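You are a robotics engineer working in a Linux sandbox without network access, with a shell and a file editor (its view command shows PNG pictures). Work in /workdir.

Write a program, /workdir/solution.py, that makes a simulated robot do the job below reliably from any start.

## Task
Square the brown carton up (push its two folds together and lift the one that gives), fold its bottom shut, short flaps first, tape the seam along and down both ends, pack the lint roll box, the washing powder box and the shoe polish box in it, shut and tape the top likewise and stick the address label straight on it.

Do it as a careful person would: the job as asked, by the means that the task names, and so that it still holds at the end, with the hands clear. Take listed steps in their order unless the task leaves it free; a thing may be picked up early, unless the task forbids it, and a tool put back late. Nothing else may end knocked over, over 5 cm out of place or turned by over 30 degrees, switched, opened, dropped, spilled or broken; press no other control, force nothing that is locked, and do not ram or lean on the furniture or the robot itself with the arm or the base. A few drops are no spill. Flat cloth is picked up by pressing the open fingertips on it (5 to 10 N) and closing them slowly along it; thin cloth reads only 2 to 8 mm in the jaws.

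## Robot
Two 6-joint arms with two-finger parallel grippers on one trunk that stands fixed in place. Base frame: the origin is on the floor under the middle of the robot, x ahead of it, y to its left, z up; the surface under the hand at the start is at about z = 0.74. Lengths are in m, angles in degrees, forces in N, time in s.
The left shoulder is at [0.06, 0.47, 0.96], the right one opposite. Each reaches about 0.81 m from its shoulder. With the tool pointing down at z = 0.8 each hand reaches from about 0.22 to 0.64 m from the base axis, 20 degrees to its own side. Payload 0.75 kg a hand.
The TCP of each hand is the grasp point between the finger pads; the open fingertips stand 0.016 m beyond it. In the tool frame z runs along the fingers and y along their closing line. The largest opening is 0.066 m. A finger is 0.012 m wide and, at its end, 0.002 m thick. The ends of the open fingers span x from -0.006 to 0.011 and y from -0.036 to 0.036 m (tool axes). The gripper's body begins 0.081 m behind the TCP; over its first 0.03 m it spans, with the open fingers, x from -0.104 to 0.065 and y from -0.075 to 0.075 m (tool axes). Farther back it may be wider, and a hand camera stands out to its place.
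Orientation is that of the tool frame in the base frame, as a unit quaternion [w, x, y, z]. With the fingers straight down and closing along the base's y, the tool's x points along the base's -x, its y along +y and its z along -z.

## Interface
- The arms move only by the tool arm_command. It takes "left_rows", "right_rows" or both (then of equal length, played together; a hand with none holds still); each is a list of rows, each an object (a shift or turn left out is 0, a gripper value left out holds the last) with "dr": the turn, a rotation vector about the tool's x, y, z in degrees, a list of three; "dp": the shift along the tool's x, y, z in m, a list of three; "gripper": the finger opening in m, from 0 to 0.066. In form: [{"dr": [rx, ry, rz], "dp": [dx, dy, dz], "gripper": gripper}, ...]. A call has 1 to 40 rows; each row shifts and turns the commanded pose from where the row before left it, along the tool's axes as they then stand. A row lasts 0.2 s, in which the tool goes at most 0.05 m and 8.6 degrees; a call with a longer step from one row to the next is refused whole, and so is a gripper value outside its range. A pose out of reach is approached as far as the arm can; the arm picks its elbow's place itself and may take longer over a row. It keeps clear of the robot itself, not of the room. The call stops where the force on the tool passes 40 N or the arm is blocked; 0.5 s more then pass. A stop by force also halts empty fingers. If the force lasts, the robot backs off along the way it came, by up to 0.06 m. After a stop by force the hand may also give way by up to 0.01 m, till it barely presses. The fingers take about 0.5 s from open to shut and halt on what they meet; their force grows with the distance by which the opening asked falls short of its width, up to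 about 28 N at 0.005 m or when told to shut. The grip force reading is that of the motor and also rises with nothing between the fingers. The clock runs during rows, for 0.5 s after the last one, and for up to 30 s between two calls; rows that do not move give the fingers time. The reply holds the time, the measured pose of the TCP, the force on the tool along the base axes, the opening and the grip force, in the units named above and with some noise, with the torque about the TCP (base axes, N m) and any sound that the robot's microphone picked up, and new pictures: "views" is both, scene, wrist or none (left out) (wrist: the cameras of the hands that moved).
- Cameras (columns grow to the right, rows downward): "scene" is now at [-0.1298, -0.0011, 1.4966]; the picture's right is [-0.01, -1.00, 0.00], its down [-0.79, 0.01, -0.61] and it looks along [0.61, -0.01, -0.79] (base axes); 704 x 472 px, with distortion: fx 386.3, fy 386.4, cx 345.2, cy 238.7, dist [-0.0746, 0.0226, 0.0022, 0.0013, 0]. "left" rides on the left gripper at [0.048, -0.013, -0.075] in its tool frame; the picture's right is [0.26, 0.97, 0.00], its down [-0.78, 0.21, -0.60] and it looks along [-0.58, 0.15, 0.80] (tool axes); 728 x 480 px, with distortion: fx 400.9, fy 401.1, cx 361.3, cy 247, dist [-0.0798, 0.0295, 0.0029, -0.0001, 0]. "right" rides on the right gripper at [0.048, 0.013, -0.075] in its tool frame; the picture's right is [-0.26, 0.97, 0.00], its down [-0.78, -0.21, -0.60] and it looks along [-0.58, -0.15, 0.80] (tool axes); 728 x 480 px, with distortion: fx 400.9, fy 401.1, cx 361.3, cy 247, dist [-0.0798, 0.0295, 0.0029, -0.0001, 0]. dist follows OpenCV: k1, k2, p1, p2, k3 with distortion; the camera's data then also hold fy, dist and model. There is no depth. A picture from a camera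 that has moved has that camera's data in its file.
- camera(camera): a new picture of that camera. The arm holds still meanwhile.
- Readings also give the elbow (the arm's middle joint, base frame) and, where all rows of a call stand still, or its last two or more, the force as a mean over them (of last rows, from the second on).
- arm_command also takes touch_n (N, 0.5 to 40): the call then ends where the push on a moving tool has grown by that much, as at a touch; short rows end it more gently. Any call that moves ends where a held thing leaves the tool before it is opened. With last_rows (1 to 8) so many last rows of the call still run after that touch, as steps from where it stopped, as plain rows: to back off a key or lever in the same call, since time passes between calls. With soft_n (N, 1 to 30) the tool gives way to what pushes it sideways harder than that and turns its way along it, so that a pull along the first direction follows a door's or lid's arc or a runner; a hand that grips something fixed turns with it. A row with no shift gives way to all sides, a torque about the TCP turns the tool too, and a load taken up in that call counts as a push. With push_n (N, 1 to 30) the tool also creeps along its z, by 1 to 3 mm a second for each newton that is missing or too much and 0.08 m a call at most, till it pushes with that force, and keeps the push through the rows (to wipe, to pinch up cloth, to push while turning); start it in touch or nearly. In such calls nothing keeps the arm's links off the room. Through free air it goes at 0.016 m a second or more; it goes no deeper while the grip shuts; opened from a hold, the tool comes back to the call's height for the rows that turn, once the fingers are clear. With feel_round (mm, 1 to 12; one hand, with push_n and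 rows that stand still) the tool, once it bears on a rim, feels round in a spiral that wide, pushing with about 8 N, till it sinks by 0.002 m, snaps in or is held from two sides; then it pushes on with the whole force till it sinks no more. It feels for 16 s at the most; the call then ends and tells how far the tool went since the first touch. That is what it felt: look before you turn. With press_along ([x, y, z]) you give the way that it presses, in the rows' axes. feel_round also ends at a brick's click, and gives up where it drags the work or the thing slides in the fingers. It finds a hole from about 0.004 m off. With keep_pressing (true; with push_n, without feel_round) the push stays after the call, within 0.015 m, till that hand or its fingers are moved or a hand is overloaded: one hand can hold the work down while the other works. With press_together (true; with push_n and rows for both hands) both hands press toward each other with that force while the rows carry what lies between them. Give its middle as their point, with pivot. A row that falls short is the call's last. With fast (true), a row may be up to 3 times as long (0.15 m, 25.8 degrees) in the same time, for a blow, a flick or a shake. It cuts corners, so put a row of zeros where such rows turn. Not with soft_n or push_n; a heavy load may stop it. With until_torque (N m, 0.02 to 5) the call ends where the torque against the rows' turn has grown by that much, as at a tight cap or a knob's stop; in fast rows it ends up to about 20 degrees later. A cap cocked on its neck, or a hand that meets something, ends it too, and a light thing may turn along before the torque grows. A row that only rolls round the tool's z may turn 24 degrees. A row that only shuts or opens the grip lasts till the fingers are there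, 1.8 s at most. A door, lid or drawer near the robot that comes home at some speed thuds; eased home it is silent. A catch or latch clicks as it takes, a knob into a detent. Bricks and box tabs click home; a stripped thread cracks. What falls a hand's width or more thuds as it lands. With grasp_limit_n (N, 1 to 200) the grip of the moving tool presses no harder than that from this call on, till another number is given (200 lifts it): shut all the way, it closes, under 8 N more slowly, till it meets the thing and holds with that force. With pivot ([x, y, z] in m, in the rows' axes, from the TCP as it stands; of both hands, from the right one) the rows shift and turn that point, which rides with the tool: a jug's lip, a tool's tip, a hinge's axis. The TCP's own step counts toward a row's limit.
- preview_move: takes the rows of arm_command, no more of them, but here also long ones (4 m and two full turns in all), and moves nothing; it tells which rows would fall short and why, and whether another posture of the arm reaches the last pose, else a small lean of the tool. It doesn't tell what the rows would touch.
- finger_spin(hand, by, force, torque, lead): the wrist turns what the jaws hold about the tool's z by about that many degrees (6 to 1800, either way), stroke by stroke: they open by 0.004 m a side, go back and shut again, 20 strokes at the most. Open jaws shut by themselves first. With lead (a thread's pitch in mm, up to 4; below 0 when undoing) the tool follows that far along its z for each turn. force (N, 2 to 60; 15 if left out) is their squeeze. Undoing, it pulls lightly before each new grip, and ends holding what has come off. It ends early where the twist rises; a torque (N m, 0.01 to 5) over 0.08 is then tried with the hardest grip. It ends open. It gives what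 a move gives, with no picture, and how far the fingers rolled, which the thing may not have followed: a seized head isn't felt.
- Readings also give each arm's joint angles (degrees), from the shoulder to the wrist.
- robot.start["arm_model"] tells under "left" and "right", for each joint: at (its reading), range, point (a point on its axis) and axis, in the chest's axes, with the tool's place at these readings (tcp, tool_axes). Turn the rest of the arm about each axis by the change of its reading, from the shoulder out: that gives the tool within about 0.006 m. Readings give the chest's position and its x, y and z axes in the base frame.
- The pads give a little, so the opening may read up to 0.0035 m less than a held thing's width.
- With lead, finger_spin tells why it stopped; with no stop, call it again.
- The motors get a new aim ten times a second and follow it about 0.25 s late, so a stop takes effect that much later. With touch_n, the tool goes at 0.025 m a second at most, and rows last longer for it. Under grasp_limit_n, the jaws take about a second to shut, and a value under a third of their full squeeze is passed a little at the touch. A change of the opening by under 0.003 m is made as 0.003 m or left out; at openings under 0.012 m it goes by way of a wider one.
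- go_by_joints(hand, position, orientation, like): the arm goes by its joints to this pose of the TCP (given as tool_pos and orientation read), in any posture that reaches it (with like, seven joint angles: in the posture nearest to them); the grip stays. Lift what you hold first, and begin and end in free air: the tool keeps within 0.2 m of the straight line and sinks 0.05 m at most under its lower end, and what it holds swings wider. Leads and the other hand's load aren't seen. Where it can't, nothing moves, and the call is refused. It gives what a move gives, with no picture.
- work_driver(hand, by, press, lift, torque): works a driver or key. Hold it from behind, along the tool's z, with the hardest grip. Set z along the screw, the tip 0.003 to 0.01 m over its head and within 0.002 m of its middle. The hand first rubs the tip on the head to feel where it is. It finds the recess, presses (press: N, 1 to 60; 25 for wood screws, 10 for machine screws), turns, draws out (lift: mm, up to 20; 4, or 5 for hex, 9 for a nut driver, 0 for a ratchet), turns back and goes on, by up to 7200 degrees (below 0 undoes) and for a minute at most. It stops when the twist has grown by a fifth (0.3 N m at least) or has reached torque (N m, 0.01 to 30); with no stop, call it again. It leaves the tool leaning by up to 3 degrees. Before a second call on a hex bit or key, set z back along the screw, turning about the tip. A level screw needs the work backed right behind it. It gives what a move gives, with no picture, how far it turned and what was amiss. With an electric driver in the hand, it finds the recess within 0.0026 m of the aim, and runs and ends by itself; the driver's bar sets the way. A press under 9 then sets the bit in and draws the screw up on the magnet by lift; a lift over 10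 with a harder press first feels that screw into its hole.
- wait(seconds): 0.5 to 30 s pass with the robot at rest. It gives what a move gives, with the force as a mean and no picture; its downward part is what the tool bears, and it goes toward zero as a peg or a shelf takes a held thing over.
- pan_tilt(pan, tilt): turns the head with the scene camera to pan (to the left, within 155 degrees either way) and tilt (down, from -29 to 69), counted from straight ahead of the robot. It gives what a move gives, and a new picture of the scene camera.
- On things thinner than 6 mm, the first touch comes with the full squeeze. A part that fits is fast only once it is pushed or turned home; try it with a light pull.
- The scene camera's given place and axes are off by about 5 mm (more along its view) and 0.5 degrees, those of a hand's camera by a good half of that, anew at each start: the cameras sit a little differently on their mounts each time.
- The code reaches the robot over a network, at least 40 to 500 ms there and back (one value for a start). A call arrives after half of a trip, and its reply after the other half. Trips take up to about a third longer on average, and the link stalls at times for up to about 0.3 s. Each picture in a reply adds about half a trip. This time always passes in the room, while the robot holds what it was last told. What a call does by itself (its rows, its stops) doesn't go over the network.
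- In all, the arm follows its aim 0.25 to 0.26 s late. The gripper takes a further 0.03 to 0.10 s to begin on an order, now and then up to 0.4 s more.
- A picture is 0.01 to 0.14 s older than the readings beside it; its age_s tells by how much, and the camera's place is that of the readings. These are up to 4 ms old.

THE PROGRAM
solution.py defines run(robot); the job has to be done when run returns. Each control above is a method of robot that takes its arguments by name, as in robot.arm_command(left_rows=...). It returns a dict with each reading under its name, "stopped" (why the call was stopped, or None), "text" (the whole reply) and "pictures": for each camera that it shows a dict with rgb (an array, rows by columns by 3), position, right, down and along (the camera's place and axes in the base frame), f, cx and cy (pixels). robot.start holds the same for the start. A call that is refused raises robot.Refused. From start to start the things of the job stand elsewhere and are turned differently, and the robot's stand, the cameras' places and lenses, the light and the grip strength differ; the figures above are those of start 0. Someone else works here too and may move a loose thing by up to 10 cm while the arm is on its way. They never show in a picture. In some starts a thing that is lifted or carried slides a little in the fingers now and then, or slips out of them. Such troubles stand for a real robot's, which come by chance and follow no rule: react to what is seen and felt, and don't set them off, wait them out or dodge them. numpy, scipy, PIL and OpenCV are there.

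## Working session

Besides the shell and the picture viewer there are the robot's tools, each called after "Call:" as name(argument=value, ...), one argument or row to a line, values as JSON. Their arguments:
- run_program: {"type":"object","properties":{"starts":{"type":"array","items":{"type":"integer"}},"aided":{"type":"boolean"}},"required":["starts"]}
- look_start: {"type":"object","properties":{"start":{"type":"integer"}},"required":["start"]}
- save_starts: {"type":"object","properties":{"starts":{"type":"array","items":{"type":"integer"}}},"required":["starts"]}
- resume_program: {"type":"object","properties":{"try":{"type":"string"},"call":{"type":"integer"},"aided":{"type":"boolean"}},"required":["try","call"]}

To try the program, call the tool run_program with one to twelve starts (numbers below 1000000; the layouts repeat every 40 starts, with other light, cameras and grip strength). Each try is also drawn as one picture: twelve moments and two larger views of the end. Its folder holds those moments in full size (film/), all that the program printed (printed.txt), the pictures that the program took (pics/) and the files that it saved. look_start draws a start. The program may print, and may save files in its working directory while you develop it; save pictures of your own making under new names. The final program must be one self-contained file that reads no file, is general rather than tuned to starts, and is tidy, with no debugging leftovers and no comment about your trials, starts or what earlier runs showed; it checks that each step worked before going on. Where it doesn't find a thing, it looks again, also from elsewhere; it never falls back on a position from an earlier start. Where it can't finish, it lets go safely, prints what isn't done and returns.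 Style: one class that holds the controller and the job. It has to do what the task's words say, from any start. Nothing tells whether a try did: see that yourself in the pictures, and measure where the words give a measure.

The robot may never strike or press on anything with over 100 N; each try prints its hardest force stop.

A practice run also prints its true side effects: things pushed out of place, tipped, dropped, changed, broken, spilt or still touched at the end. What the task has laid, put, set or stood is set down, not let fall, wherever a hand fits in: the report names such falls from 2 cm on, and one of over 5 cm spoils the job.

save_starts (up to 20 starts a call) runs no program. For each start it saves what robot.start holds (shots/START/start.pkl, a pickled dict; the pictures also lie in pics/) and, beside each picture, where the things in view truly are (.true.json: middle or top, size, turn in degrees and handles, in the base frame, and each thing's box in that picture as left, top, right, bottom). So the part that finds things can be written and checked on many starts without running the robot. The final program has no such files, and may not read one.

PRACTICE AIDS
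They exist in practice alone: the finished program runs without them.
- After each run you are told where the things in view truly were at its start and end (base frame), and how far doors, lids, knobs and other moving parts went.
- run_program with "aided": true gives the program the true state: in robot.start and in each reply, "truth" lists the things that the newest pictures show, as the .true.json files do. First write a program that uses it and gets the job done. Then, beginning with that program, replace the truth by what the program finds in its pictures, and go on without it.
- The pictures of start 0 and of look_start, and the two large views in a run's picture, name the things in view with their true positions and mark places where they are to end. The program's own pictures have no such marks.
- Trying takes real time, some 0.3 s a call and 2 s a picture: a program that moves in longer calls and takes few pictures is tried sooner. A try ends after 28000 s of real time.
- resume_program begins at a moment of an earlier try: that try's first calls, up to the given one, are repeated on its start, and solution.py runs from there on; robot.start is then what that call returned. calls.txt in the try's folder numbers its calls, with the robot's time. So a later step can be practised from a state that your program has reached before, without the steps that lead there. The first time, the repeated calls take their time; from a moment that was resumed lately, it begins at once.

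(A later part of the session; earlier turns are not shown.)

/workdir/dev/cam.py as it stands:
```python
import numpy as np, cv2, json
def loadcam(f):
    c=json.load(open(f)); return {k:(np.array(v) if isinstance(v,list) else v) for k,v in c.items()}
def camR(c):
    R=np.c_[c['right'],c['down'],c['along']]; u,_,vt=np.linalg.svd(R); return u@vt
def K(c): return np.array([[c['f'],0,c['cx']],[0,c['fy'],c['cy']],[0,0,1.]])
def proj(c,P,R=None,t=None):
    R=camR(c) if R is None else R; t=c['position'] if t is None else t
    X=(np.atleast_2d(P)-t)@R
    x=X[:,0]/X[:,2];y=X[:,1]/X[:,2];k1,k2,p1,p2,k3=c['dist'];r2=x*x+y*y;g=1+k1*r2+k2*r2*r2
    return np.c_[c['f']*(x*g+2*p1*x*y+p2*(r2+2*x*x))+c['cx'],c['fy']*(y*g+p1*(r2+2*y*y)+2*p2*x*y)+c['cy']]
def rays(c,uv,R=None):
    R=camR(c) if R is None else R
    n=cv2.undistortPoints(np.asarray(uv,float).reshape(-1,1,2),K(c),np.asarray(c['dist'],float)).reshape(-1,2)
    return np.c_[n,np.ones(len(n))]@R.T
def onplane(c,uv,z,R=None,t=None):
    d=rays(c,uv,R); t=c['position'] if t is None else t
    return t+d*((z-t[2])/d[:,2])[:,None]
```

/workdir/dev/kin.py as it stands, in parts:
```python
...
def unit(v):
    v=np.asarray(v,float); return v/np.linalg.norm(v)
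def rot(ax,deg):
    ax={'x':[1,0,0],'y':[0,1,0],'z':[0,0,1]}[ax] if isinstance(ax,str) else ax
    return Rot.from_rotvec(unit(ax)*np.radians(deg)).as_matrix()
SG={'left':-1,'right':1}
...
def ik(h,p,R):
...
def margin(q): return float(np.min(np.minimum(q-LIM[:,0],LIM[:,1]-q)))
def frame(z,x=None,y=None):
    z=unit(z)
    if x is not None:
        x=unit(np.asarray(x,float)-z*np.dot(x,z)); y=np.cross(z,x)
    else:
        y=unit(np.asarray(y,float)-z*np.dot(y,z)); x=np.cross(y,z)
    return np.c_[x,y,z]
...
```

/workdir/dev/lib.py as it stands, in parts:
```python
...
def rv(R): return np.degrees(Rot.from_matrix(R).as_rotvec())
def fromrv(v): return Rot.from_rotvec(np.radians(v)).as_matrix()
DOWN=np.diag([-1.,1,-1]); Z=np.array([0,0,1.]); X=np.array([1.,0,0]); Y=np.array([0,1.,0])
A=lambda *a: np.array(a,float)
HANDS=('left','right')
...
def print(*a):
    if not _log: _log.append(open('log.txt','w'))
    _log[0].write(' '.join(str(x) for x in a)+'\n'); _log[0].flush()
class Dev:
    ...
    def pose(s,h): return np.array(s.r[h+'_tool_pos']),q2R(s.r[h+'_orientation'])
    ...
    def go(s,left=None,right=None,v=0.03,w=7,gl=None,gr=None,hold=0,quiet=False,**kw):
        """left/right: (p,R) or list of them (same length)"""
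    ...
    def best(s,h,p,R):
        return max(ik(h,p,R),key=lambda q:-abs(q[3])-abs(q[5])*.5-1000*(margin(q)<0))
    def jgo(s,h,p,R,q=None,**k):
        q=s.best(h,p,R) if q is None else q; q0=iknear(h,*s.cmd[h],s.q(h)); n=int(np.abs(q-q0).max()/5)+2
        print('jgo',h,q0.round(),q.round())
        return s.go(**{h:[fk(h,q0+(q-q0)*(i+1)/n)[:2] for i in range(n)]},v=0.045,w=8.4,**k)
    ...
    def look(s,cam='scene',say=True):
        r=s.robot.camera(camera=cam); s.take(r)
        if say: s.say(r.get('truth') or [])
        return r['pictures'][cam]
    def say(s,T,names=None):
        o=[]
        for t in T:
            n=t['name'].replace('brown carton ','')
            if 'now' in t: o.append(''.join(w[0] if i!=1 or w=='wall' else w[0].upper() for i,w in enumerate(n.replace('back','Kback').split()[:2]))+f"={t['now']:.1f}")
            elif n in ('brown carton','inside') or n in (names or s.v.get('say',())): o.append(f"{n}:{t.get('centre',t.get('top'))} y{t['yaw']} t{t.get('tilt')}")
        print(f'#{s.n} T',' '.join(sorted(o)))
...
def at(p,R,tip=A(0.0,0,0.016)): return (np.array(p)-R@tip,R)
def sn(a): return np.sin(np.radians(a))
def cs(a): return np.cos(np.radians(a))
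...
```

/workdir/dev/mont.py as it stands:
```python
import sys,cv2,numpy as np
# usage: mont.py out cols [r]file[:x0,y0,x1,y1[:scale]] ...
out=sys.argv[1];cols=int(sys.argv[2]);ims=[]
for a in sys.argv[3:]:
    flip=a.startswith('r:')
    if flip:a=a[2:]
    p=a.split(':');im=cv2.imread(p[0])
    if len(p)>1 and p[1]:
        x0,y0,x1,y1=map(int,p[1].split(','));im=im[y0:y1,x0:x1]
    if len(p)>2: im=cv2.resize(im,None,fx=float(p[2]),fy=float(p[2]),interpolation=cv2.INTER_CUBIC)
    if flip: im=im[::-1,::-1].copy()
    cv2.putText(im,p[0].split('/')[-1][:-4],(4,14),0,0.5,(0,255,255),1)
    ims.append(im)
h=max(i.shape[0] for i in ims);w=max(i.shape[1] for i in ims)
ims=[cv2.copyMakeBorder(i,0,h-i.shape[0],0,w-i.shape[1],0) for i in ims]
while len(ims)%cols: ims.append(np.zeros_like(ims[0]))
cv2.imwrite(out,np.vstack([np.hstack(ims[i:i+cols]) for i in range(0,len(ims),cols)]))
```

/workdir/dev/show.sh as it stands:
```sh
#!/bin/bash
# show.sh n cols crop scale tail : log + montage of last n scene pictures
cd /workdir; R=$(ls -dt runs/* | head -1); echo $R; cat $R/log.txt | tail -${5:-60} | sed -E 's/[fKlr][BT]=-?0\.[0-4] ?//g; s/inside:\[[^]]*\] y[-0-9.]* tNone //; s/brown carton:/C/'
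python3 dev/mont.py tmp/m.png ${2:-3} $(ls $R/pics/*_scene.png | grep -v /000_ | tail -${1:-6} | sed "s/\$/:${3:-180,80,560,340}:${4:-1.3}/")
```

View /workdir/tmp/m.png

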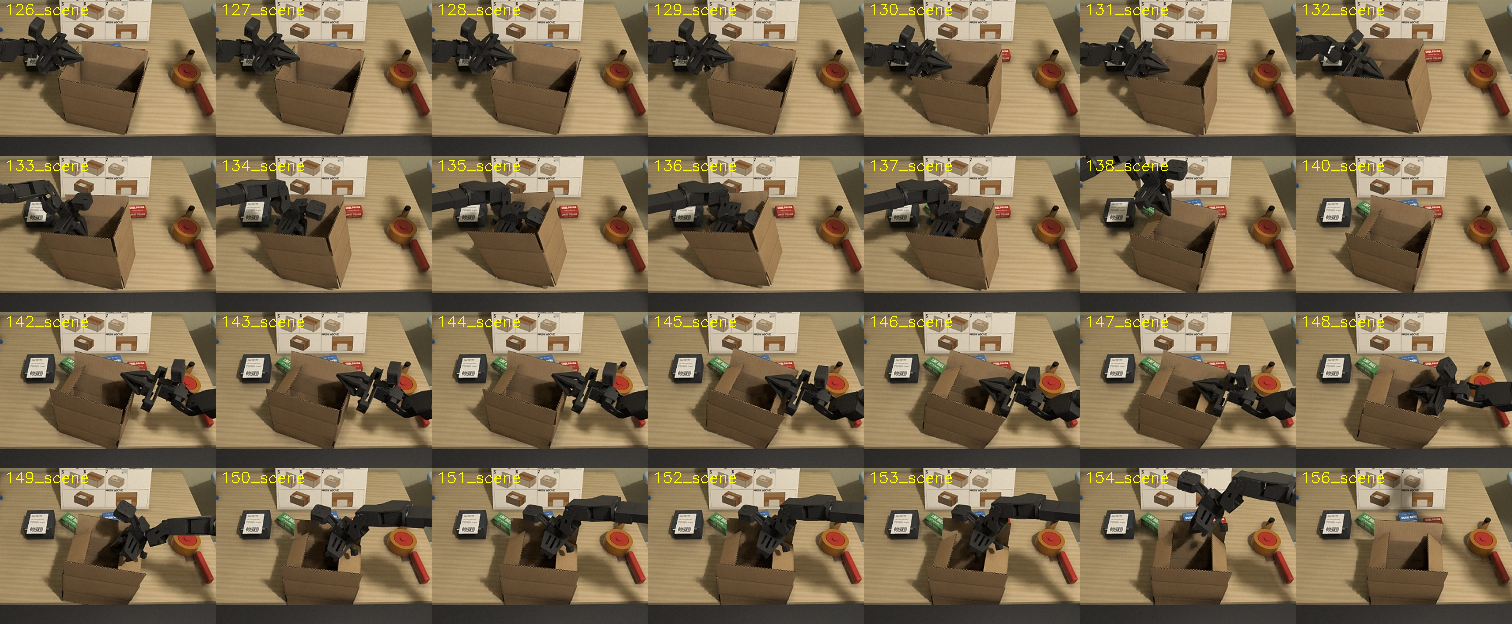

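```bash
cd /workdir; cat >> dev/lib.py <<'E'
def track(h,poses,q):
    out=[]
    for p,R in poses:
        c=ik(h,p,R)
        if not c: return None
        c=[q+(x-q+180)%360-180 for x in c]; q=min(c,key=lambda x:np.abs(x-q).sum()); out.append(q)
    return np.array(out)
def dense(poses,v=0.02,w=5):
    out=[poses[0]]
    for p1,R1 in poses[1:]:
        p0,R0=out[-1]; d=rv(R0.T@R1); n=int(max(np.linalg.norm(p1-p0)/v,np.linalg.norm(d)/w))+1
        out+=[(p0+(p1-p0)*(i+1)/n,R0@fromrv(d*(i+1)/n)) for i in range(n)]
    return out
def branch(h,poses):
    P=dense(poses); best=None
    for q in ik(h,*P[0]):
        T=track(h,P,q)
        if T is None: continue
        m=min(margin(x) for x in T)
        if best is None or min(m,15)-0.01*abs(q[3])>best[0]: best=(min(m,15)-0.01*abs(q[3]),q,m,T)
    if best is None: print('UNREACHABLE',h,[len(ik(h,*x)) for x in poses]); raise SystemExit
    print('branch',h,best[1].round(),best[3][-1].round(),'margin',round(best[2]),'minq4',np.abs(best[3][:,4]).min().round())
    return best[1]
def begin(d,h,poses,**k): d.jgo(h,*poses[0],q=branch(h,poses),quiet=True,**k)
def park(d,h,**k): d.jgo(h,A(0.3,-SG[h]*0.42,1.1),DOWN,quiet=True,**k)
def boxframe(d,end='bottom'):
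    L,Rr=[np.array(d.truth[n+' '+end+' flap']['pivot']) for n in ('left','right')]
    c=(L+Rr)/2; a=unit((L-Rr)*A(1,1,0)); a*=np.sign(a[1]); return c,np.cross(a,Z),a
E
cat > solution.py <<'E'
import sys; sys.path.insert(0,'/workdir/dev')
from lib import *
def run(robot):
    d=Dev(robot,('034_start0',93))
    k=d.truth['back bottom flap']; a=unit(k['axis']); a=a*np.sign(a[1]); up=unit(np.array(k['centre'])-k['pivot'])
    G=np.array(k['pivot'])+up*0.055-a*0.06; R=frame(-up+a*0.4,x=a)
    c,f,a=boxframe(d); T=rot('z',90-np.degrees(np.arctan2(a[1],a[0]))); G2=A(0.34,0,c[2])+T@(G-c)
    P=[(G+up*0.05,R),(G,R),(G2+Z*0.006,T@R),(G2+up*0.06,T@R)]
    begin(d,'right',P,gr=0.05); d.go(right=P[1],v=0.015); d.go(gr=0,hold=4); d.go(right=P[2],v=0.01,w=3); d.go(gr=0.04,hold=3); d.go(right=P[3]); park(d,'right',gr=0); d.look()
    for h in ('left','right'):
        c,f,a=boxframe(d); u=a*SG[h]; H=c-u*0.11
        def Q(th,dz=0):
            e=th*0.5
            return at(H+u*0.075*sn(th)+Z*(0.075*cs(th)+dz),frame(u*cs(e)-Z*sn(e),x=-u*sn(e)-Z*cs(e)),A(0.017,0,-0.012))
        P=[Q(0,0.04),Q(0,-0.012)]+[Q(t,np.interp(t,(0,30),(-0.012,-0.003))) for t in range(10,100,10)]+[Q(60,0.02),Q(50,0.06)]
        begin(d,h,P,**{'g'+h[0]:0})
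        for p in P[1:]:
            d.go(**{h:p},v=0.005,quiet=True,views='scene'); d.say(d.r['truth']); print('    ',d.r[h+'_force'],(d.cmd[h][0]-d.pose(h)[0]).round(4))
        park(d,h); d.look()
    c,f,a=boxframe(d); h='right'; e=41
    R=frame(a*cs(e)-Z*sn(e),x=Z)
    B=lambda z: at(c+a*0.074+f*0.035+Z*z,R,A(-0.006,0,0.016))
    P=[B(0.11),B(0.04),B(0.02),B(0.0),B(-0.008)]
    begin(d,h,P)
    for p in P[1:]:
        d.go(**{h:p},v=0.005,quiet=True,views='scene'); d.say(d.r['truth']); print('    ',d.r[h+'_force'],(d.cmd[h][0]-d.pose(h)[0]).round(4))
E
```

```text
(no output)
```

Call:
resume_program(
  try="034_start0",
  call=93,
  aided=true,
)

```text
start 0: the program ran to its end; ended at 217 s after 43 calls; force stops 0; side effects: post carton left bottom is still touched; post carton back bottom is still touched; post carton right bottom is still touched; picture: runs/044_start0/film.png
truly, at the start (base frame, m): brown carton middle [0.405, 0.005, 0.742], turned -90.0 degrees; lint roll box middle [0.595, 0.079, 0.763], turned 138.0 degrees; brown carton inside top [0.36, 0.005, 0.818], turned -90.0 degrees; washing powder box middle [0.629, -0.098, 0.76], turned 10.0 degrees; shoe polish box middle [0.6, -0.205, 0.758], turned -177.0 degrees; address label middle [0.55, 0.22, 0.815], turned -90.0 degrees; brown carton back bottom flap middle [0.316, -0.145, 0.751], turned to 0.0 degrees (shut 90.0, open 0.0); brown carton back wall middle [0.405, -0.145, 0.751], turned to 178.0 degrees (shut 90.0, open 0.0); brown carton left bottom flap middle [0.32, 0.04, 0.748], turned to 0.0 degrees (shut 90.0, open 0.0); brown carton front bottom flap middle [0.316, 0.005, 0.742], turned to 0.0 degrees (shut 90.0, open 0.0); brown carton back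 top flap middle [0.494, -0.145, 0.751], turned to 0.0 degrees (shut 90.0, open 0.0); brown carton left wall middle [0.405, 0.04, 0.748], turned to 2.0 degrees (shut 90.0, open 0.0); brown carton left top flap middle [0.49, 0.04, 0.748], turned to 0.0 degrees (shut 90.0, open 0.0); brown carton front top flap middle [0.494, 0.005, 0.742], turned to 0.0 degrees (shut 90.0, open 0.0); label feeder middle [0.576, 0.22, 0.777], turned -90.0 degrees; red tape gun middle [0.444, -0.403, 0.769], turned 5.0 degrees
truly, at the end (base frame, m): brown carton middle [0.26, 0.017, 0.866], turned -91.0 degrees; lint roll box middle [0.595, 0.079, 0.763], turned 138.0 degrees; brown carton inside top [0.337, 0.016, 0.911], turned -91.0 degrees; shoe polish box middle [0.6, -0.205, 0.758], turned -177.0 degrees; address label middle [0.55, 0.22, 0.815], turned -90.0 degrees; brown carton left bottom flap middle [0.336, 0.09, 0.933], turned to 58.4 degrees (shut 90.0, open 0.0); brown carton back bottom flap middle [0.427, 0.004, 0.953], turned to -21.7 degrees (shut 90.0, open 0.0); brown carton back wall middle [0.413, 0.005, 0.866], turned to 93.8 degrees (shut 90.0, open 0.0); brown carton left wall middle [0.339, 0.123, 0.866], turned to 86.2 degrees (shut 90.0, open 0.0); brown carton front bottom flap middle [0.259, 0.017, 0.955], turned to -1.4 degrees (shut 90.0, open 0.0); brown carton right bottom flap middle [0.337, -0.067, 0.93], turned to 63.8 degrees (shut 90.0, open 0.0); brown carton left top flap middle [0.339, 0.122, 0.782], turned to 0.5 degrees (shut 90.0, open 0.0); brown carton back top flap middle [0.413, 0.005, 0.778], turned to 0.5 degrees (shut 90.0, open 0.0); brown carton right wall middle [0.335, -0.101, 0.866], turned to 86.2 degrees (shut 90.0, open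 0.0); brown carton front top flap middle [0.261, 0.017, 0.778], turned to 1.3 degrees (shut 90.0, open 0.0); brown carton right top flap middle [0.334, -0.101, 0.782], turned to 0.0 degrees (shut 90.0, open 0.0)
truly, parts that move: brown carton back bottom flap turns from 90 (shut) to 0 (open) degrees: 0 at the start, -21.7 to 0 on the way, -21.7 at the end; brown carton back wall turns from 90 (shut) to 0 (open) degrees: 178 at the start, 87.9 to 178 on the way, 93.8 at the end; brown carton left bottom flap turns from 90 (shut) to 0 (open) degrees: 0 at the start, 0 to 91.5 on the way, 58.4 at the end; brown carton front bottom flap turns from 90 (shut) to 0 (open) degrees: 0 at the start, -3.6 to 0.3 on the way, -1.4 at the end; brown carton back top flap turns from 90 (shut) to 0 (open) degrees: 0 at the start, -0.1 to 3.1 on the way, 0.5 at the end; brown carton left wall turns from 90 (shut) to 0 (open) degrees: 2 at the start, 2 to 92.1 on the way, 86.2 at the end; brown carton left top flap turns from 90 (shut) to 0 (open) degrees: 0 at the start, 0 to 0.5 on the way, 0.5 at the end; brown carton front top flap turns from 90 (shut) to 0 (open) degrees: 0 at the start, -1 to 1.3 on the way, 1.3 at the end
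```

```bash
cd /workdir; dev/show.sh 32 8 200,100,560,360 0.52 90
```

```text
runs/044_start0
branch right [ 34.  20.  75.  26.  80. 137.] [ 37.  45.  30.  27. 103. 136.] margin 23 minq4 71.0
jgo right [ 51.  44.  15.   2. 123. -35.] [ 34.  20.  75.  26.  80. 137.]
#95 r [ 0.3953 -0.1305  0.9612] lag [-0.4  0.4  8.8] [ 0.6 -0.9 -0.1] F [7.0, 4.7, 0.1] w 0.0506 q [ 35  21  84  27  71 134]
#96 r [ 0.3955 -0.1301  0.9613] lag [-0.6 -0.   8.7] [ 0.5 -0.9 -0. ] F [6.6, 3.8, 0.0] w 0.0026 q [ 35  21  85  27  71 134]
#97 r [ 0.43   -0.0717  0.9739] lag [1.2 2.4 2.1] [ 0.1 -0.2  0.3] F [-7.3, -5.5, -2.7] w 0.0026 q [ 38  38  53  26  88 130]
#98 r [ 0.4311 -0.0706  0.9748] lag [0.1 1.3 1.2] [ 0.1 -0.3  0. ] F [-6.7, -5.6, -2.1] w 0.0405 q [ 38  39  52  26  88 130]
#99 r [ 0.4459 -0.0726  1.0254] lag [1.  0.2 2.5] [ 0.3 -0.1 -0.1] F [-8.1, -5.8, -3.5] w 0.0405 q [ 37  45  31  26 102 136]
jgo right [ 37.  45.  30.  27. 103. 136.] [ 12. -21. 104.   0.  97.  12.]
#101 T C[0.26, 0.014, 0.866] y-91.0 t90 lw=82.9 rw=82.9
branch left [ 31.   9. 123. -69. -69.  44.] [  42.    9.  107. -100.  -44.   78.] margin 33 minq4 35.0
jgo left [  4. -13. 106.   0.  87.   4.] [ 31.   9. 123. -69. -69.  44.]
#103 T KB=-15.7 KT=1.8 Kw=97.1 C[0.262, 0.014, 0.866] y-91.0 t90 lB=1.4 lT=0.5 lw=82.9 rw=82.9
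     [-1.4, 2.1, 18.8] [ 0.0017  0.0024 -0.0178]
#104 T KB=-15.7 KT=2.0 Kw=97.1 C[0.262, 0.014, 0.866] y-91.0 t90 lB=11.7 lT=0.5 lw=82.9 rw=82.9
     [-2.6, 1.5, 16.1] [ 0.0032  0.003  -0.0138]
#105 T KB=-15.7 KT=2.9 Kw=97.1 C[0.263, 0.014, 0.866] y-91.0 t90 fT=-1.0 lB=22.1 lT=0.5 lw=82.8 rw=82.9
     [-3.4, 0.3, 11.8] [ 0.0042  0.0041 -0.0097]
#106 T KB=-15.7 KT=2.9 Kw=97.1 C[0.263, 0.014, 0.866] y-91.0 t90 fB=-1.5 fT=-1.0 lB=31.5 lT=0.5 lw=82.8 rw=82.9
     [-3.1, 0.0, 9.9] [ 0.0063  0.0034 -0.0058]
#107 T KB=-15.7 KT=3.1 Kw=97.1 C[0.263, 0.014, 0.866] y-91.0 t90 fB=-2.9 fT=-1.0 lB=40.1 lT=0.5 lw=82.9 rw=82.9
     [-2.9, 2.6, 7.9] [ 0.0078  0.002  -0.0057]
#108 T KB=-15.7 KT=3.1 Kw=95.8 C[0.263, 0.013, 0.866] y-91.0 t90 fB=-3.6 fT=-0.8 lB=52.0 lT=0.5 lw=84.2 rw=84.2
     [-3.9, 0.5, 6.8] [ 0.0079  0.003  -0.0035]
#109 T KB=-15.7 KT=2.6 Kw=94.1 C[0.263, 0.012, 0.866] y-91.0 t90 fB=-3.1 fT=-0.6 lB=63.0 lT=0.5 lw=85.9 rw=85.9
     [-3.5, 3.2, 4.1] [ 0.007   0.0017 -0.0008]
#110 T KB=-15.7 KT=2.1 Kw=93.2 C[0.263, 0.012, 0.866] y-91.0 t90 fB=-2.4 lB=73.0 lT=0.5 lw=86.8 rw=86.8
     [-3.5, 4.0, 4.0] [ 0.0061 -0.0001  0.0004]
#111 T KB=-15.7 KT=1.9 Kw=92.6 C[0.263, 0.012, 0.866] y-92.0 t90 fB=-1.6 lB=82.2 lT=0.5 lw=87.4 rw=87.4
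     [-3.7, 3.4, 3.8] [ 0.0054 -0.0005  0.0014]
#112 T KB=-15.7 KT=1.8 Kw=92.5 C[0.262, 0.012, 0.866] y-92.0 t90 fB=-1.5 lB=91.5 lT=0.5 lw=87.5 rw=87.5
     [-2.1, 4.2, 3.1] [ 0.0051 -0.0008  0.0018]
#113 T KB=-15.7 KT=1.5 Kw=92.6 C[0.262, 0.013, 0.866] y-91.0 t90 fB=-1.5 lB=49.6 lT=0.5 lw=87.4 rw=87.4
     [5.3, -4.5, -1.8] [0.0028 0.0027 0.0135]
#114 T KB=-15.7 KT=1.5 Kw=92.6 C[0.262, 0.013, 0.866] y-91.0 t90 fB=-1.5 lB=46.6 lT=0.5 lw=87.4 rw=87.4
     [3.2, -2.0, -2.6] [0.0034 0.001  0.0156]
jgo left [  42.    9.  107. -100.  -44.   78.] [ 12. -21. 104.  -0.  97.  12.]
#116 T C[0.262, 0.013, 0.866] y-91.0 t90 fB=-1.5 lB=46.6 lT=0.5 lw=87.4 rw=87.4
branch right [ 34.   9. 124. -65. -65.  42.] [ 44.   9. 106. -99. -40.  79.] margin 36 minq4 33.0
jgo right [ 12. -21. 104.  -0.  97.  12.] [ 34.   9. 124. -65. -65.  42.]
#118 T KB=-15.7 KT=1.5 Kw=92.6 C[0.262, 0.013, 0.866] y-91.0 t90 fB=-1.5 lB=46.6 lw=87.4 rB=0.8 rw=87.4
     [0.5, -0.7, 7.4] [-0.0011 -0.0013 -0.0079]
#119 T KB=-15.7 KT=1.5 Kw=92.6 C[0.262, 0.013, 0.866] y-91.0 t90 fB=-1.5 lB=46.6 lw=87.4 rB=9.1 rw=87.4
     [-0.5, -0.9, 4.8] [-0.0019  0.0011 -0.005 ]
#120 T KB=-15.7 KT=1.5 Kw=92.6 C[0.262, 0.013, 0.866] y-91.0 t90 fB=-1.5 lB=46.6 lT=0.5 lw=87.4 rB=18.4 
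     [-0.4, -1.9, 4.9] [-0.0026  0.0018 -0.0021]
#121 T KB=-15.7 KT=1.4 Kw=92.6 C[0.262, 0.013, 0.866] y-91.0 t90 fB=-1.5 lB=46.6 lT=0.5 lw=87.4 rB=27.8 
     [0.5, -2.3, 3.1] [-0.0033  0.0027  0.0008]
#122 T KB=-15.7 KT=1.1 Kw=91.4 C[0.261, 0.013, 0.866] y-91.0 t90 fB=-1.5 fT=0.5 lB=46.6 lw=88.6 rB=33.6 rw=88.6
     [-2.7, -3.7, 4.3] [-0.002   0.0036 -0.0026]
#123 T KB=-15.7 KT=1.1 Kw=91.4 C[0.261, 0.013, 0.866] y-91.0 t90 fB=-1.5 fT=0.5 lB=46.6 lT=0.5 lw=88.6 rB=41.9 
     [-1.4, -4.1, 4.3] [-0.0025  0.0034 -0.0044]
#124 T KB=-15.7 KT=0.6 Kw=91.4 C[0.26, 0.013, 0.866] y-91.0 t90 fB=-1.5 fT=1.0 lB=46.6 lT=0.5 lw=88.6 rB=52.2 
     [-2.5, -4.4, 4.6] [-0.0026  0.0025 -0.0044]
#125 T KB=-17.2 Kw=91.2 C[0.26, 0.013, 0.866] y-91.0 t90 fB=-1.5 fT=1.3 lB=46.6 lw=88.8 rB=61.5 rw=88.8
     [-1.2, -2.6, 4.8] [-0.002   0.0022 -0.0056]
#126 T KB=-18.3 Kw=89.6 C[0.259, 0.008, 0.866] y-91.0 t90 fB=-1.5 fT=1.3 lB=46.6 lT=0.5 lw=90.4 rB=72.8 
     [-2.0, -2.8, 4.7] [-0.0001  0.0018 -0.0034]
#127 T KB=-18.4 KT=0.5 Kw=87.9 C[0.26, 0.004, 0.866] y-91.0 t90 fB=-1.4 fT=1.3 lB=46.6 lT=0.5 lw=92.1 rB=81.4 
     [-3.9, -3.8, 3.7] [ 0.0012  0.0008 -0.0035]
#128 T KB=-16.0 Kw=88.5 C[0.259, 0.003, 0.866] y-91.0 t90 fB=-1.4 fT=1.3 lB=46.5 lT=0.5 lw=91.5 rB=40.6 
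     [3.9, 5.1, -1.7] [ 0.0005 -0.0023  0.0106]
#129 T KB=-16.0 Kw=88.5 C[0.259, 0.003, 0.866] y-91.0 t90 fB=-1.4 fT=1.3 lB=46.5 lw=91.5 rB=40.6 rw=91.5
     [0.8, 0.8, -3.2] [ 0.0022 -0.0008  0.0144]
jgo right [ 44.   9. 106. -99. -40.  79.] [ 12. -21. 104.   0.  97.  12.]
#131 T C[0.259, 0.003, 0.866] y-91.0 t90 fB=-1.4 lB=46.5 lT=0.5 lw=91.5 rB=40.6 
branch right [ 51.  29.  66.  37.  49. 127.] [ 51.  35.  79.  52.  36. 107.] margin 35 minq4 36.0
jgo right [ 12. -21. 104.  -0.  97.  12.] [ 51.  29.  66.  37.  49. 127.]
#133 T KB=-16.0 Kw=88.5 C[0.259, 0.003, 0.866] y-91.0 t90 fB=-1.4 fT=1.3 lB=46.5 lT=0.5 lw=91.5 rB=40.6 rw=91.5
     [0.6, -0.2, 1.9] [ 0.0012 -0.0005 -0.003 ]
#134 T KB=-16.0 Kw=88.5 C[0.259, 0.003, 0.866] y-91.0 t90 fB=-1.4 fT=1.3 lB=54.9 lT=0.5 lw=91.5 rB=53.1 
     [0.9, 0.4, 5.2] [-0.0006 -0.0012 -0.0064]
#135 T KB=-19.9 KT=0.6 Kw=93.5 C[0.261, 0.016, 0.867] y-91.0 t90 fB=-1.4 fT=1.3 lB=58.1 lT=0.5 lw=86.5 rB=60.8 rw=86.5
     [1.1, -1.1, 15.2] [-0.0082 -0.0017 -0.0226]
#136 T KB=-21.7 KT=0.5 Kw=93.8 C[0.26, 0.017, 0.866] y-91.0 t90 fB=-1.4 fT=1.3 lB=58.4 lT=0.5 lw=86.2 rB=63.8 rw=86.2
     [0.9, -1.4, 18.0] [-0.0095 -0.002  -0.03  ]
```

View /workdir/tmp/m.png

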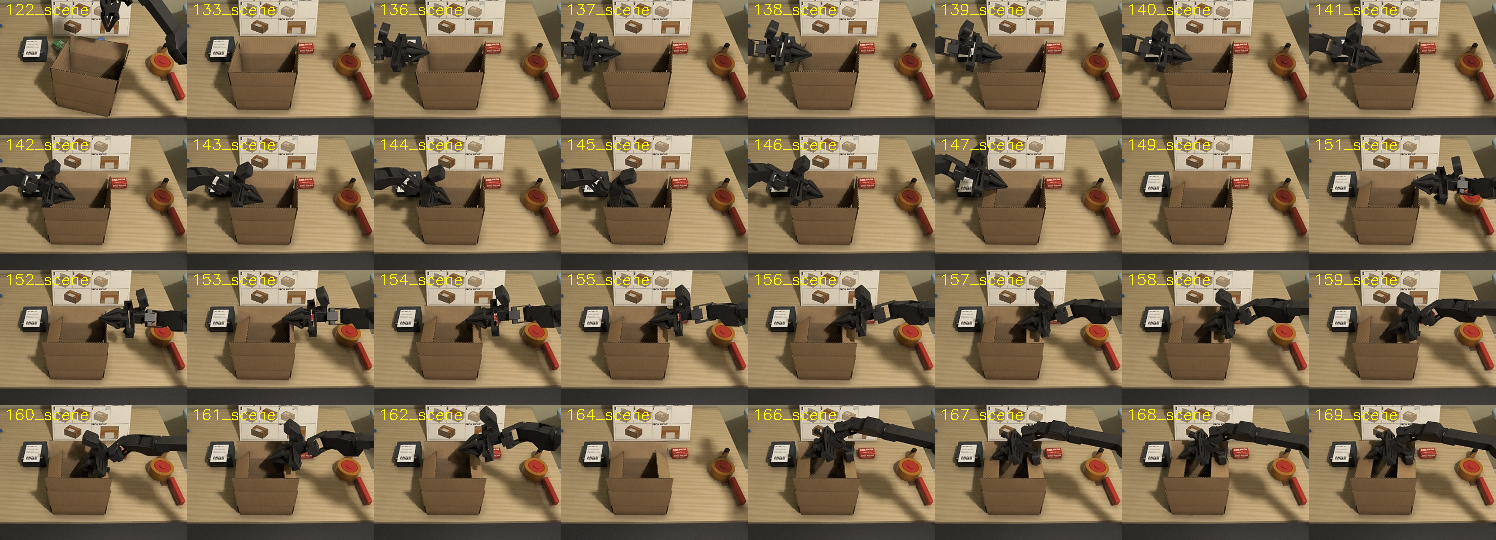

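```bash
cd /workdir; cat > solution.py <<'E'
import sys; sys.path.insert(0,'/workdir/dev')
from lib import *
def run(robot):
    d=Dev(robot,('044_start0',131))
    def step(**k):
        d.go(v=0.006,w=5,quiet=True,views='scene',**k); d.say(d.r['truth']); print('    ',*[(d.r[h+'_force'],((d.cmd[h][0]-d.pose(h)[0])*1000).round()) for h in HANDS])
    c,f,a=boxframe(d)
    def L(h,side,th,back=0):
        u=a*SG[h]; H=c+f*side*0.076+Z*0.004-u*0.088; w=Z*cs(th)-f*side*sn(th)
        R=frame(u*cs(25)-w*sn(25),x=-w)
        return H+w*0.055-R[:,2]*back,R
    P=[L('left',-1,0,0.06)]+[L('left',-1,t) for t in range(0,90,10)]
    begin(d,'left',P,gl=0.04); d.go(left=P[1],v=0.012); d.go(gl=0,hold=3)
    h='right'; e=41
    R=frame(a*cs(e)-Z*sn(e),x=Z)
    B=lambda z,o: at(c+a*0.074+f*o+Z*z,R,A(-0.006,0,0.016))
    P=[B(0.11,0),B(0.04,0),B(0.02,0),B(0.015,0.025),B(0.0,0.028),B(-0.012,0.028)]
    begin(d,h,P)
    for p in P[1:]: step(right=p)
    for t in (10,20,30,40): step(left=L('left',-1,t))
    step(right=B(0.02,0.03)); step(right=B(0.11,0.03))
    for t in (50,60,70,80): step(left=L('left',-1,t))
    P=[L('right',1,-18,0.06)]+[L('right',1,t) for t in range(-18,90,10)]
    begin(d,'right',P,gr=0.04); d.go(right=P[1],v=0.012); d.go(gr=0,hold=3)
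    for t in (0,20,40,60,80): step(right=[L('right',1,t-10),L('right',1,t)])
    d.go(gl=0.015,gr=0.015,hold=2); step(left=L('left',-1,75,0.05),right=L('right',1,75,0.05))
E
```

```text
(no output)
```

Call:
resume_program(
  try="044_start0",
  call=131,
  aided=true,
)

```text
start 0: the program ran to its end; ended at 264 s after 29 calls; force stops 0; side effects: post carton front bottom is still touched; picture: runs/045_start0/film.png
truly, at the start (base frame, m): brown carton middle [0.405, 0.005, 0.742], turned -90.0 degrees; lint roll box middle [0.595, 0.079, 0.763], turned 138.0 degrees; brown carton inside top [0.36, 0.005, 0.818], turned -90.0 degrees; washing powder box middle [0.629, -0.098, 0.76], turned 10.0 degrees; shoe polish box middle [0.6, -0.205, 0.758], turned -177.0 degrees; address label middle [0.55, 0.22, 0.815], turned -90.0 degrees; brown carton back bottom flap middle [0.316, -0.145, 0.751], turned to 0.0 degrees (shut 90.0, open 0.0); brown carton back wall middle [0.405, -0.145, 0.751], turned to 178.0 degrees (shut 90.0, open 0.0); brown carton left bottom flap middle [0.32, 0.04, 0.748], turned to 0.0 degrees (shut 90.0, open 0.0); brown carton front bottom flap middle [0.316, 0.005, 0.742], turned to 0.0 degrees (shut 90.0, open 0.0); brown carton back top flap middle [0.494, -0.145, 0.751], turned to 0.0 degrees (shut 90.0, open 0.0); brown carton left wall middle [0.405, 0.04, 0.748], turned to 2.0 degrees (shut 90.0, open 0.0); brown carton left top flap middle [0.49, 0.04, 0.748], turned to 0.0 degrees (shut 90.0, open 0.0); brown carton front top flap middle [0.494, 0.005, 0.742], turned to 0.0 degrees (shut 90.0, open 0.0); label feeder middle [0.576, 0.22, 0.777], turned -90.0 degrees; red tape gun middle [0.444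, -0.403, 0.769], turned 5.0 degrees
truly, at the end (base frame, m): brown carton middle [0.248, 0.06, 0.887], turned -120.0 degrees; lint roll box middle [0.595, 0.079, 0.763], turned 138.0 degrees; washing powder box middle [0.629, -0.098, 0.76], turned 10.0 degrees; shoe polish box middle [0.6, -0.205, 0.758], turned -177.0 degrees; address label middle [0.55, 0.22, 0.815], turned -90.0 degrees; brown carton left bottom flap middle [0.359, 0.097, 0.918], turned to 86.5 degrees (shut 90.0, open 0.0); brown carton front bottom flap middle [0.284, 0.057, 0.954], turned to 61.4 degrees (shut 90.0, open 0.0); brown carton right wall middle [0.263, -0.07, 0.911], turned to 92.4 degrees (shut 90.0, open 0.0); brown carton right bottom flap middle [0.285, -0.027, 0.949], turned to 89.0 degrees (shut 90.0, open 0.0); brown carton back wall middle [0.385, -0.01, 0.887], turned to 87.6 degrees (shut 90.0, open 0.0); brown carton right top flap middle [0.254, -0.086, 0.829], turned to 0.7 degrees (shut 90.0, open 0.0); brown carton back bottom flap middle [0.4, 0.004, 0.973], turned to -11.1 degrees (shut 90.0, open 0.0); brown carton left top flap middle [0.362, 0.104, 0.779], turned to -0.8 degrees (shut 90.0, open 0.0); brown carton back top flap middle [0.372, -0.025, 0.8], turned to 7.4 degrees (shut 90.0, open 0.0); brown carton front top flap middle [0.24, 0.042, 0.8], turned to 1.6 degrees (shut 90.0, open 0.0); label feeder middle [0.576, 0.22, 0.777], turned -90.0 degrees
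truly, parts that move: brown carton back bottom flap turns from 90 (shut) to 0 (open) degrees: 0 at the start, -26.3 to 0 on the way, -11.1 at the end; brown carton back wall turns from 90 (shut) to 0 (open) degrees: 178 at the start, 87.3 to 178 on the way, 87.6 at the end; brown carton left bottom flap turns from 90 (shut) to 0 (open) degrees: 0 at the start, 0 to 91.5 on the way, 86.5 at the end; brown carton front bottom flap turns from 90 (shut) to 0 (open) degrees: 0 at the start, -3.6 to 61.4 on the way, 61.4 at the end; brown carton back top flap turns from 90 (shut) to 0 (open) degrees: 0 at the start, -0.1 to 19 on the way, 7.4 at the end; brown carton left wall turns from 90 (shut) to 0 (open) degrees: 2 at the start, 2 to 92.7 on the way, 92.4 at the end; brown carton left top flap turns from 90 (shut) to 0 (open) degrees: 0 at the start, -5.1 to 0.5 on the way, -0.8 at the end; brown carton front top flap turns from 90 (shut) to 0 (open) degrees: 0 at the start, -1 to 1.7 on the way, 1.6 at the end
```

```bash
cd /workdir; dev/show.sh 21 7 200,100,560,360 0.6 90
```

```text
runs/045_start0
branch left [  35.   -9.  137.   88.   49. -119.] [ 30.  33. 110.  91.  84. -62.] margin 37 minq4 42.0
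jgo left [ 12. -21. 104.   0.  97.  12.] [  35.   -9.  137.   88.   49. -119.]
#133 l [0.2557 0.0948 0.9674] lag [ 5.9 -2.   4.6] [-0.4 -0.8  0.1] F [-3.4, 2.8, 0.4] w 0.04 q [  44    0  133   99   42 -127]
#134 l [0.2561 0.0941 0.967 ] lag [ 5.5 -1.3  5. ] [-0.3 -0.7  0.1] F [-3.3, 3.2, 0.6] w 0.0026 q [  44    1  133  100   42 -127]
branch right [ 55.  24.  73.  37.  45. 128.] [ 52.  35.  80.  53.  35. 106.] margin 35 minq4 34.0
jgo right [ 12. -21. 104.  -0.  97.  12.] [ 55.  24.  73.  37.  45. 128.]
#136 T KB=-15.9 Kw=89.5 C[0.25, 0.003, 0.866] y-92.0 t90 fB=0.6 fT=1.3 lB=46.5 lT=0.5 lw=90.5 rB=41.3 rw=90.5
     ([-3.0, 3.7, -0.5], array([ 5., -1.,  5.])) ([-0.2, -1.2, 3.1], array([ 0., -1., -4.]))
#137 T KB=-15.9 Kw=89.5 C[0.25, 0.003, 0.866] y-92.0 t90 fB=0.6 fT=1.3 lB=52.6 lT=0.5 lw=90.5 rB=55.4 rw=90.5
     ([-3.9, 2.9, 0.9], array([ 5., -1.,  5.])) ([1.2, -0.3, 5.3], array([-1., -2., -7.]))
#138 T KB=-20.1 KT=1.9 Kw=92.1 C[0.257, 0.004, 0.868] y-90.0 t90 fT=1.3 lB=59.6 lT=0.5 lw=87.9 rB=65.5 rw=87.9
     ([-0.6, 3.1, 0.9], array([ 1., -3.,  4.])) ([-6.3, -6.2, 4.1], array([ 9., -4., -4.]))
#139 T KB=-23.7 KT=2.7 Kw=92.3 C[0.259, 0.005, 0.868] y-90.0 t90 fT=1.3 lB=66.1 lT=0.5 lw=87.7 rB=79.3 rw=87.7
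     ([-0.4, 4.3, 0.4], array([-1., -3.,  4.])) ([-6.8, -4.9, 8.6], array([11., -7., -9.]))
#140 T KB=-25.3 KT=3.9 Kw=92.6 C[0.261, 0.005, 0.868] y-90.0 t90 fB=-0.5 fT=1.3 lB=68.8 lT=0.5 lw=87.4 rB=86.7 rw=87.4
     ([1.2, 2.1, 0.8], array([-2., -4.,  4.])) ([-3.8, -1.6, 13.9], array([  8.,  -8., -16.]))
#141 T KB=-25.8 KT=2.8 Kw=91.6 C[0.261, 0.003, 0.869] y-90.0 t91 fB=3.7 fT=1.3 lB=71.0 lT=0.5 lw=88.4 rB=90.9 rw=88.4
     ([-1.1, 0.4, 1.3], array([ 2., -1.,  1.])) ([-1.2, 0.6, 9.4], array([  7.,  -8., -14.]))
#142 T KB=-26.3 KT=4.0 Kw=89.3 C[0.26, 0.001, 0.87] y-91.0 t92 fB=11.1 fT=1.3 lB=71.5 lT=0.5 lw=90.7 rB=91.8 rw=90.7
     ([-1.7, -0.3, 3.7], array([ 2.,  1., -1.])) ([-0.7, 0.1, 10.0], array([  7.,  -8., -13.]))
#143 T KB=-24.6 KT=8.6 Kw=87.5 C[0.262, 0.003, 0.87] y-94.0 t91 fB=17.1 fT=1.3 lB=72.2 lT=0.5 lw=92.5 rB=92.5 rw=92.5
     ([-1.4, 0.3, 5.9], array([ 0.,  1., -2.])) ([-1.8, 1.0, 7.3], array([  8.,  -8., -11.]))
#144 T KB=-24.4 KT=15.1 Kw=87.4 C[0.267, 0.004, 0.868] y-96.0 t91 fB=18.0 fT=1.3 lB=72.7 lT=0.5 lw=92.6 rB=92.4 rw=92.6
     ([-4.6, 4.2, 10.6], array([-0.,  1., -5.])) ([2.0, 3.1, 5.6], array([  1.,  -5., -10.]))
#145 T KB=-23.9 KT=15.7 Kw=87.4 C[0.266, 0.006, 0.867] y-97.0 t91 fB=18.8 fT=1.3 lB=73.5 lT=0.5 lw=92.6 rB=92.4 rw=92.5
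     ([-3.9, 3.3, 10.6], array([-1.,  1., -4.])) ([2.0, 1.6, -4.0], array([ 6., -1., 20.]))
#146 T KB=-15.9 KT=14.5 Kw=87.4 C[0.263, 0.008, 0.868] y-98.0 t91 fB=21.1 fT=1.3 lB=75.1 lT=0.5 lw=92.6 rB=92.2 rw=92.6
     ([-1.8, 4.9, 9.3], array([-3., -1., -4.])) ([-0.2, 1.8, -3.2], array([ 3., -2., 23.]))
#147 T KB=-15.9 KT=18.5 Kw=87.4 C[0.262, 0.011, 0.866] y-103.0 t92 fB=22.2 fT=0.8 lB=75.7 lw=92.6 rB=92.2 rw=92.6
     ([-5.0, 4.5, 14.9], array([-1.,  0., -9.])) ([-0.2, 1.7, -3.4], array([ 3., -2., 23.]))
#148 T KB=-15.9 KT=18.7 Kw=87.4 C[0.26, 0.013, 0.867] y-106.0 t92 fB=23.7 fT=0.7 lB=76.5 lT=-3.3 lw=92.6 rB=92.1 rw=92.6
     ([-7.7, 5.9, 19.4], array([  1.,   2., -16.])) ([0.5, 1.0, -2.2], array([ 3., -2., 23.]))
#149 T KB=-15.9 KT=18.6 Kw=87.3 C[0.261, 0.013, 0.868] y-107.0 t92 fB=25.7 fT=0.7 lB=77.5 lT=-5.1 lw=92.7 rB=92.1 rw=92.6
     ([-8.5, 8.4, 26.8], array([  1.,   4., -25.])) ([0.2, 1.0, -3.3], array([ 3., -2., 23.]))
#150 T KB=-15.8 KT=19.0 Kw=87.3 C[0.254, 0.018, 0.867] y-114.0 t92 fB=28.4 lB=78.7 lT=-4.8 lw=92.7 rB=92.1 rT=0.7 rw=92.6
     ([-9.1, 6.3, 31.2], array([  1.,   5., -30.])) ([1.1, 1.2, -3.7], array([ 2., -2., 23.]))
branch right [  20.   21.   99. -106.  -68.   86.] [ 45.  23. 133. -22. -65. -74.] margin 37 minq4 39.0
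jgo right [ 52.  28.  67.  37.  49. 127.] [  20.   21.   99. -106.  -68.   86.]
#152 r [ 0.4234 -0.0874  0.9663] lag [4.  1.2 3. ] [ 0.3 -0.4 -0.4] F [-4.7, -3.1, 0.6] w 0.04 q [  27   25   96 -102  -62   86]
#153 r [ 0.4246 -0.087   0.9667] lag [2.8 0.8 2.6] [ 0.1 -0.4 -0.1] F [-3.0, -2.3, 1.3] w 0.0 q [  28   26   96 -102  -61   86]
#154 T KB=-15.8 KT=7.2 Kw=87.7 C[0.237, 0.031, 0.866] y-118.0 t90 fB=60.9 fT=1.2 lB=86.5 lT=-0.8 lw=92.3 rB=88.9 rw=92.3
     ([0.4, -0.2, 12.7], array([  0.,   3., -10.])) ([6.3, 3.8, -1.9], array([-0., -0., 10.]))
#155 T KB=-15.8 KT=7.2 Kw=87.7 C[0.237, 0.031, 0.866] y-118.0 t90 fB=60.9 fT=1.2 lB=86.5 lT=-0.8 lw=92.3 rB=88.9 rw=92.3
     ([0.1, -0.2, 12.3], array([  0.,   3., -10.])) ([5.1, 3.3, -2.1], array([-0., -1.,  8.]))
#156 T KB=-14.0 KT=7.2 Kw=87.7 C[0.237, 0.031, 0.866] y-118.0 t90 fB=60.9 fT=1.2 lB=86.5 lT=-0.8 lw=92.3 rB=88.9 rw=92.3
     ([0.2, 0.3, 13.1], array([  0.,   3., -10.])) ([3.2, 3.2, -1.8], array([-2., -0.,  7.]))
#157 T KB=-8.8 KT=7.1 Kw=87.7 C[0.237, 0.031, 0.866] y-118.0 t90 fB=61.0 fT=1.4 lB=86.5 lT=-0.8 lw=92.3 rB=88.9 rw=92.3
     ([0.3, 1.7, 14.7], array([  0.,   3., -10.])) ([3.4, -0.8, 3.0], array([-7.,  3., -3.]))
#158 T KB=-11.0 KT=6.9 Kw=87.7 C[0.236, 0.032, 0.866] y-118.0 t90 fB=61.0 fT=1.7 lB=86.5 lT=-0.8 lw=92.3 rB=88.9 rw=92.3
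     ([-0.7, 1.8, 13.3], array([  1.,   3., -10.])) ([1.3, -0.7, 1.9], array([-5.,  1., -3.]))
#159 l [0.3158 0.0891 0.9393] lag [ -0.1   2.8 -12.7] [ 2.3  0.2 -0.1] F [-0.5, 1.4, 16.0] w 0.0134 q [ 30  32 110  92  85 -62]
#159 r [ 0.3612 -0.0857  0.9296] lag [-4.9  0.8 -3. ] [-0.2  0.5  0.7] F [2.4, 0.9, 2.7] w 0.0147 q [ 44  22 133 -22 -63 -72]
#160 T KB=-11.1 KT=7.4 Kw=87.6 C[0.248, 0.06, 0.887] y-120.0 t90 fB=61.4 fT=1.6 lB=86.5 lT=-0.8 lw=92.4 rB=89.0 rT=0.7 rw=92.4
     ([3.7, -2.1, 4.1], array([1., 4., 3.])) ([2.0, 2.9, -4.4], array([ 0., -3.,  7.]))
```

View /workdir/tmp/m.png

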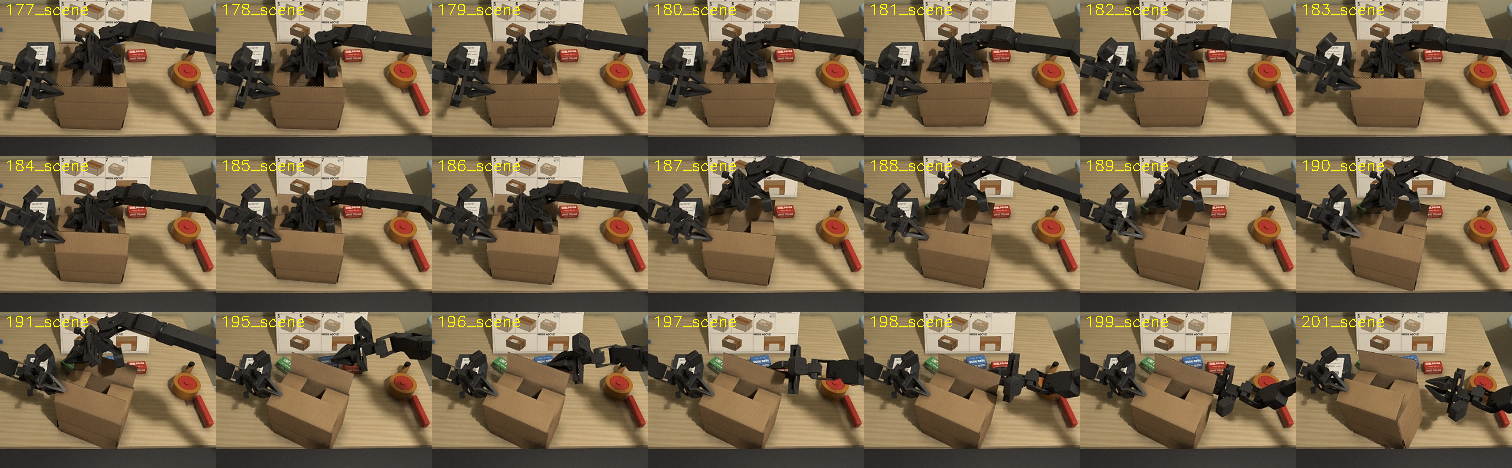

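```bash
cd /workdir; python3 dev/mont.py tmp/m.png 2 runs/045_start0/pics/181_scene.png:260,110,460,330:3.5 runs/045_start0/pics/188_scene.png:260,110,460,330:3.5; ls runs/045_start0/film | head -20
```

```text
00_112s.png
01_134s.png
02_159s.png
03_190s.png
04_219s.png
05_225s.png
06_230s.png
07_234s.png
08_239s.png
09_253s.png
10_258s.png
11_264s.png
```

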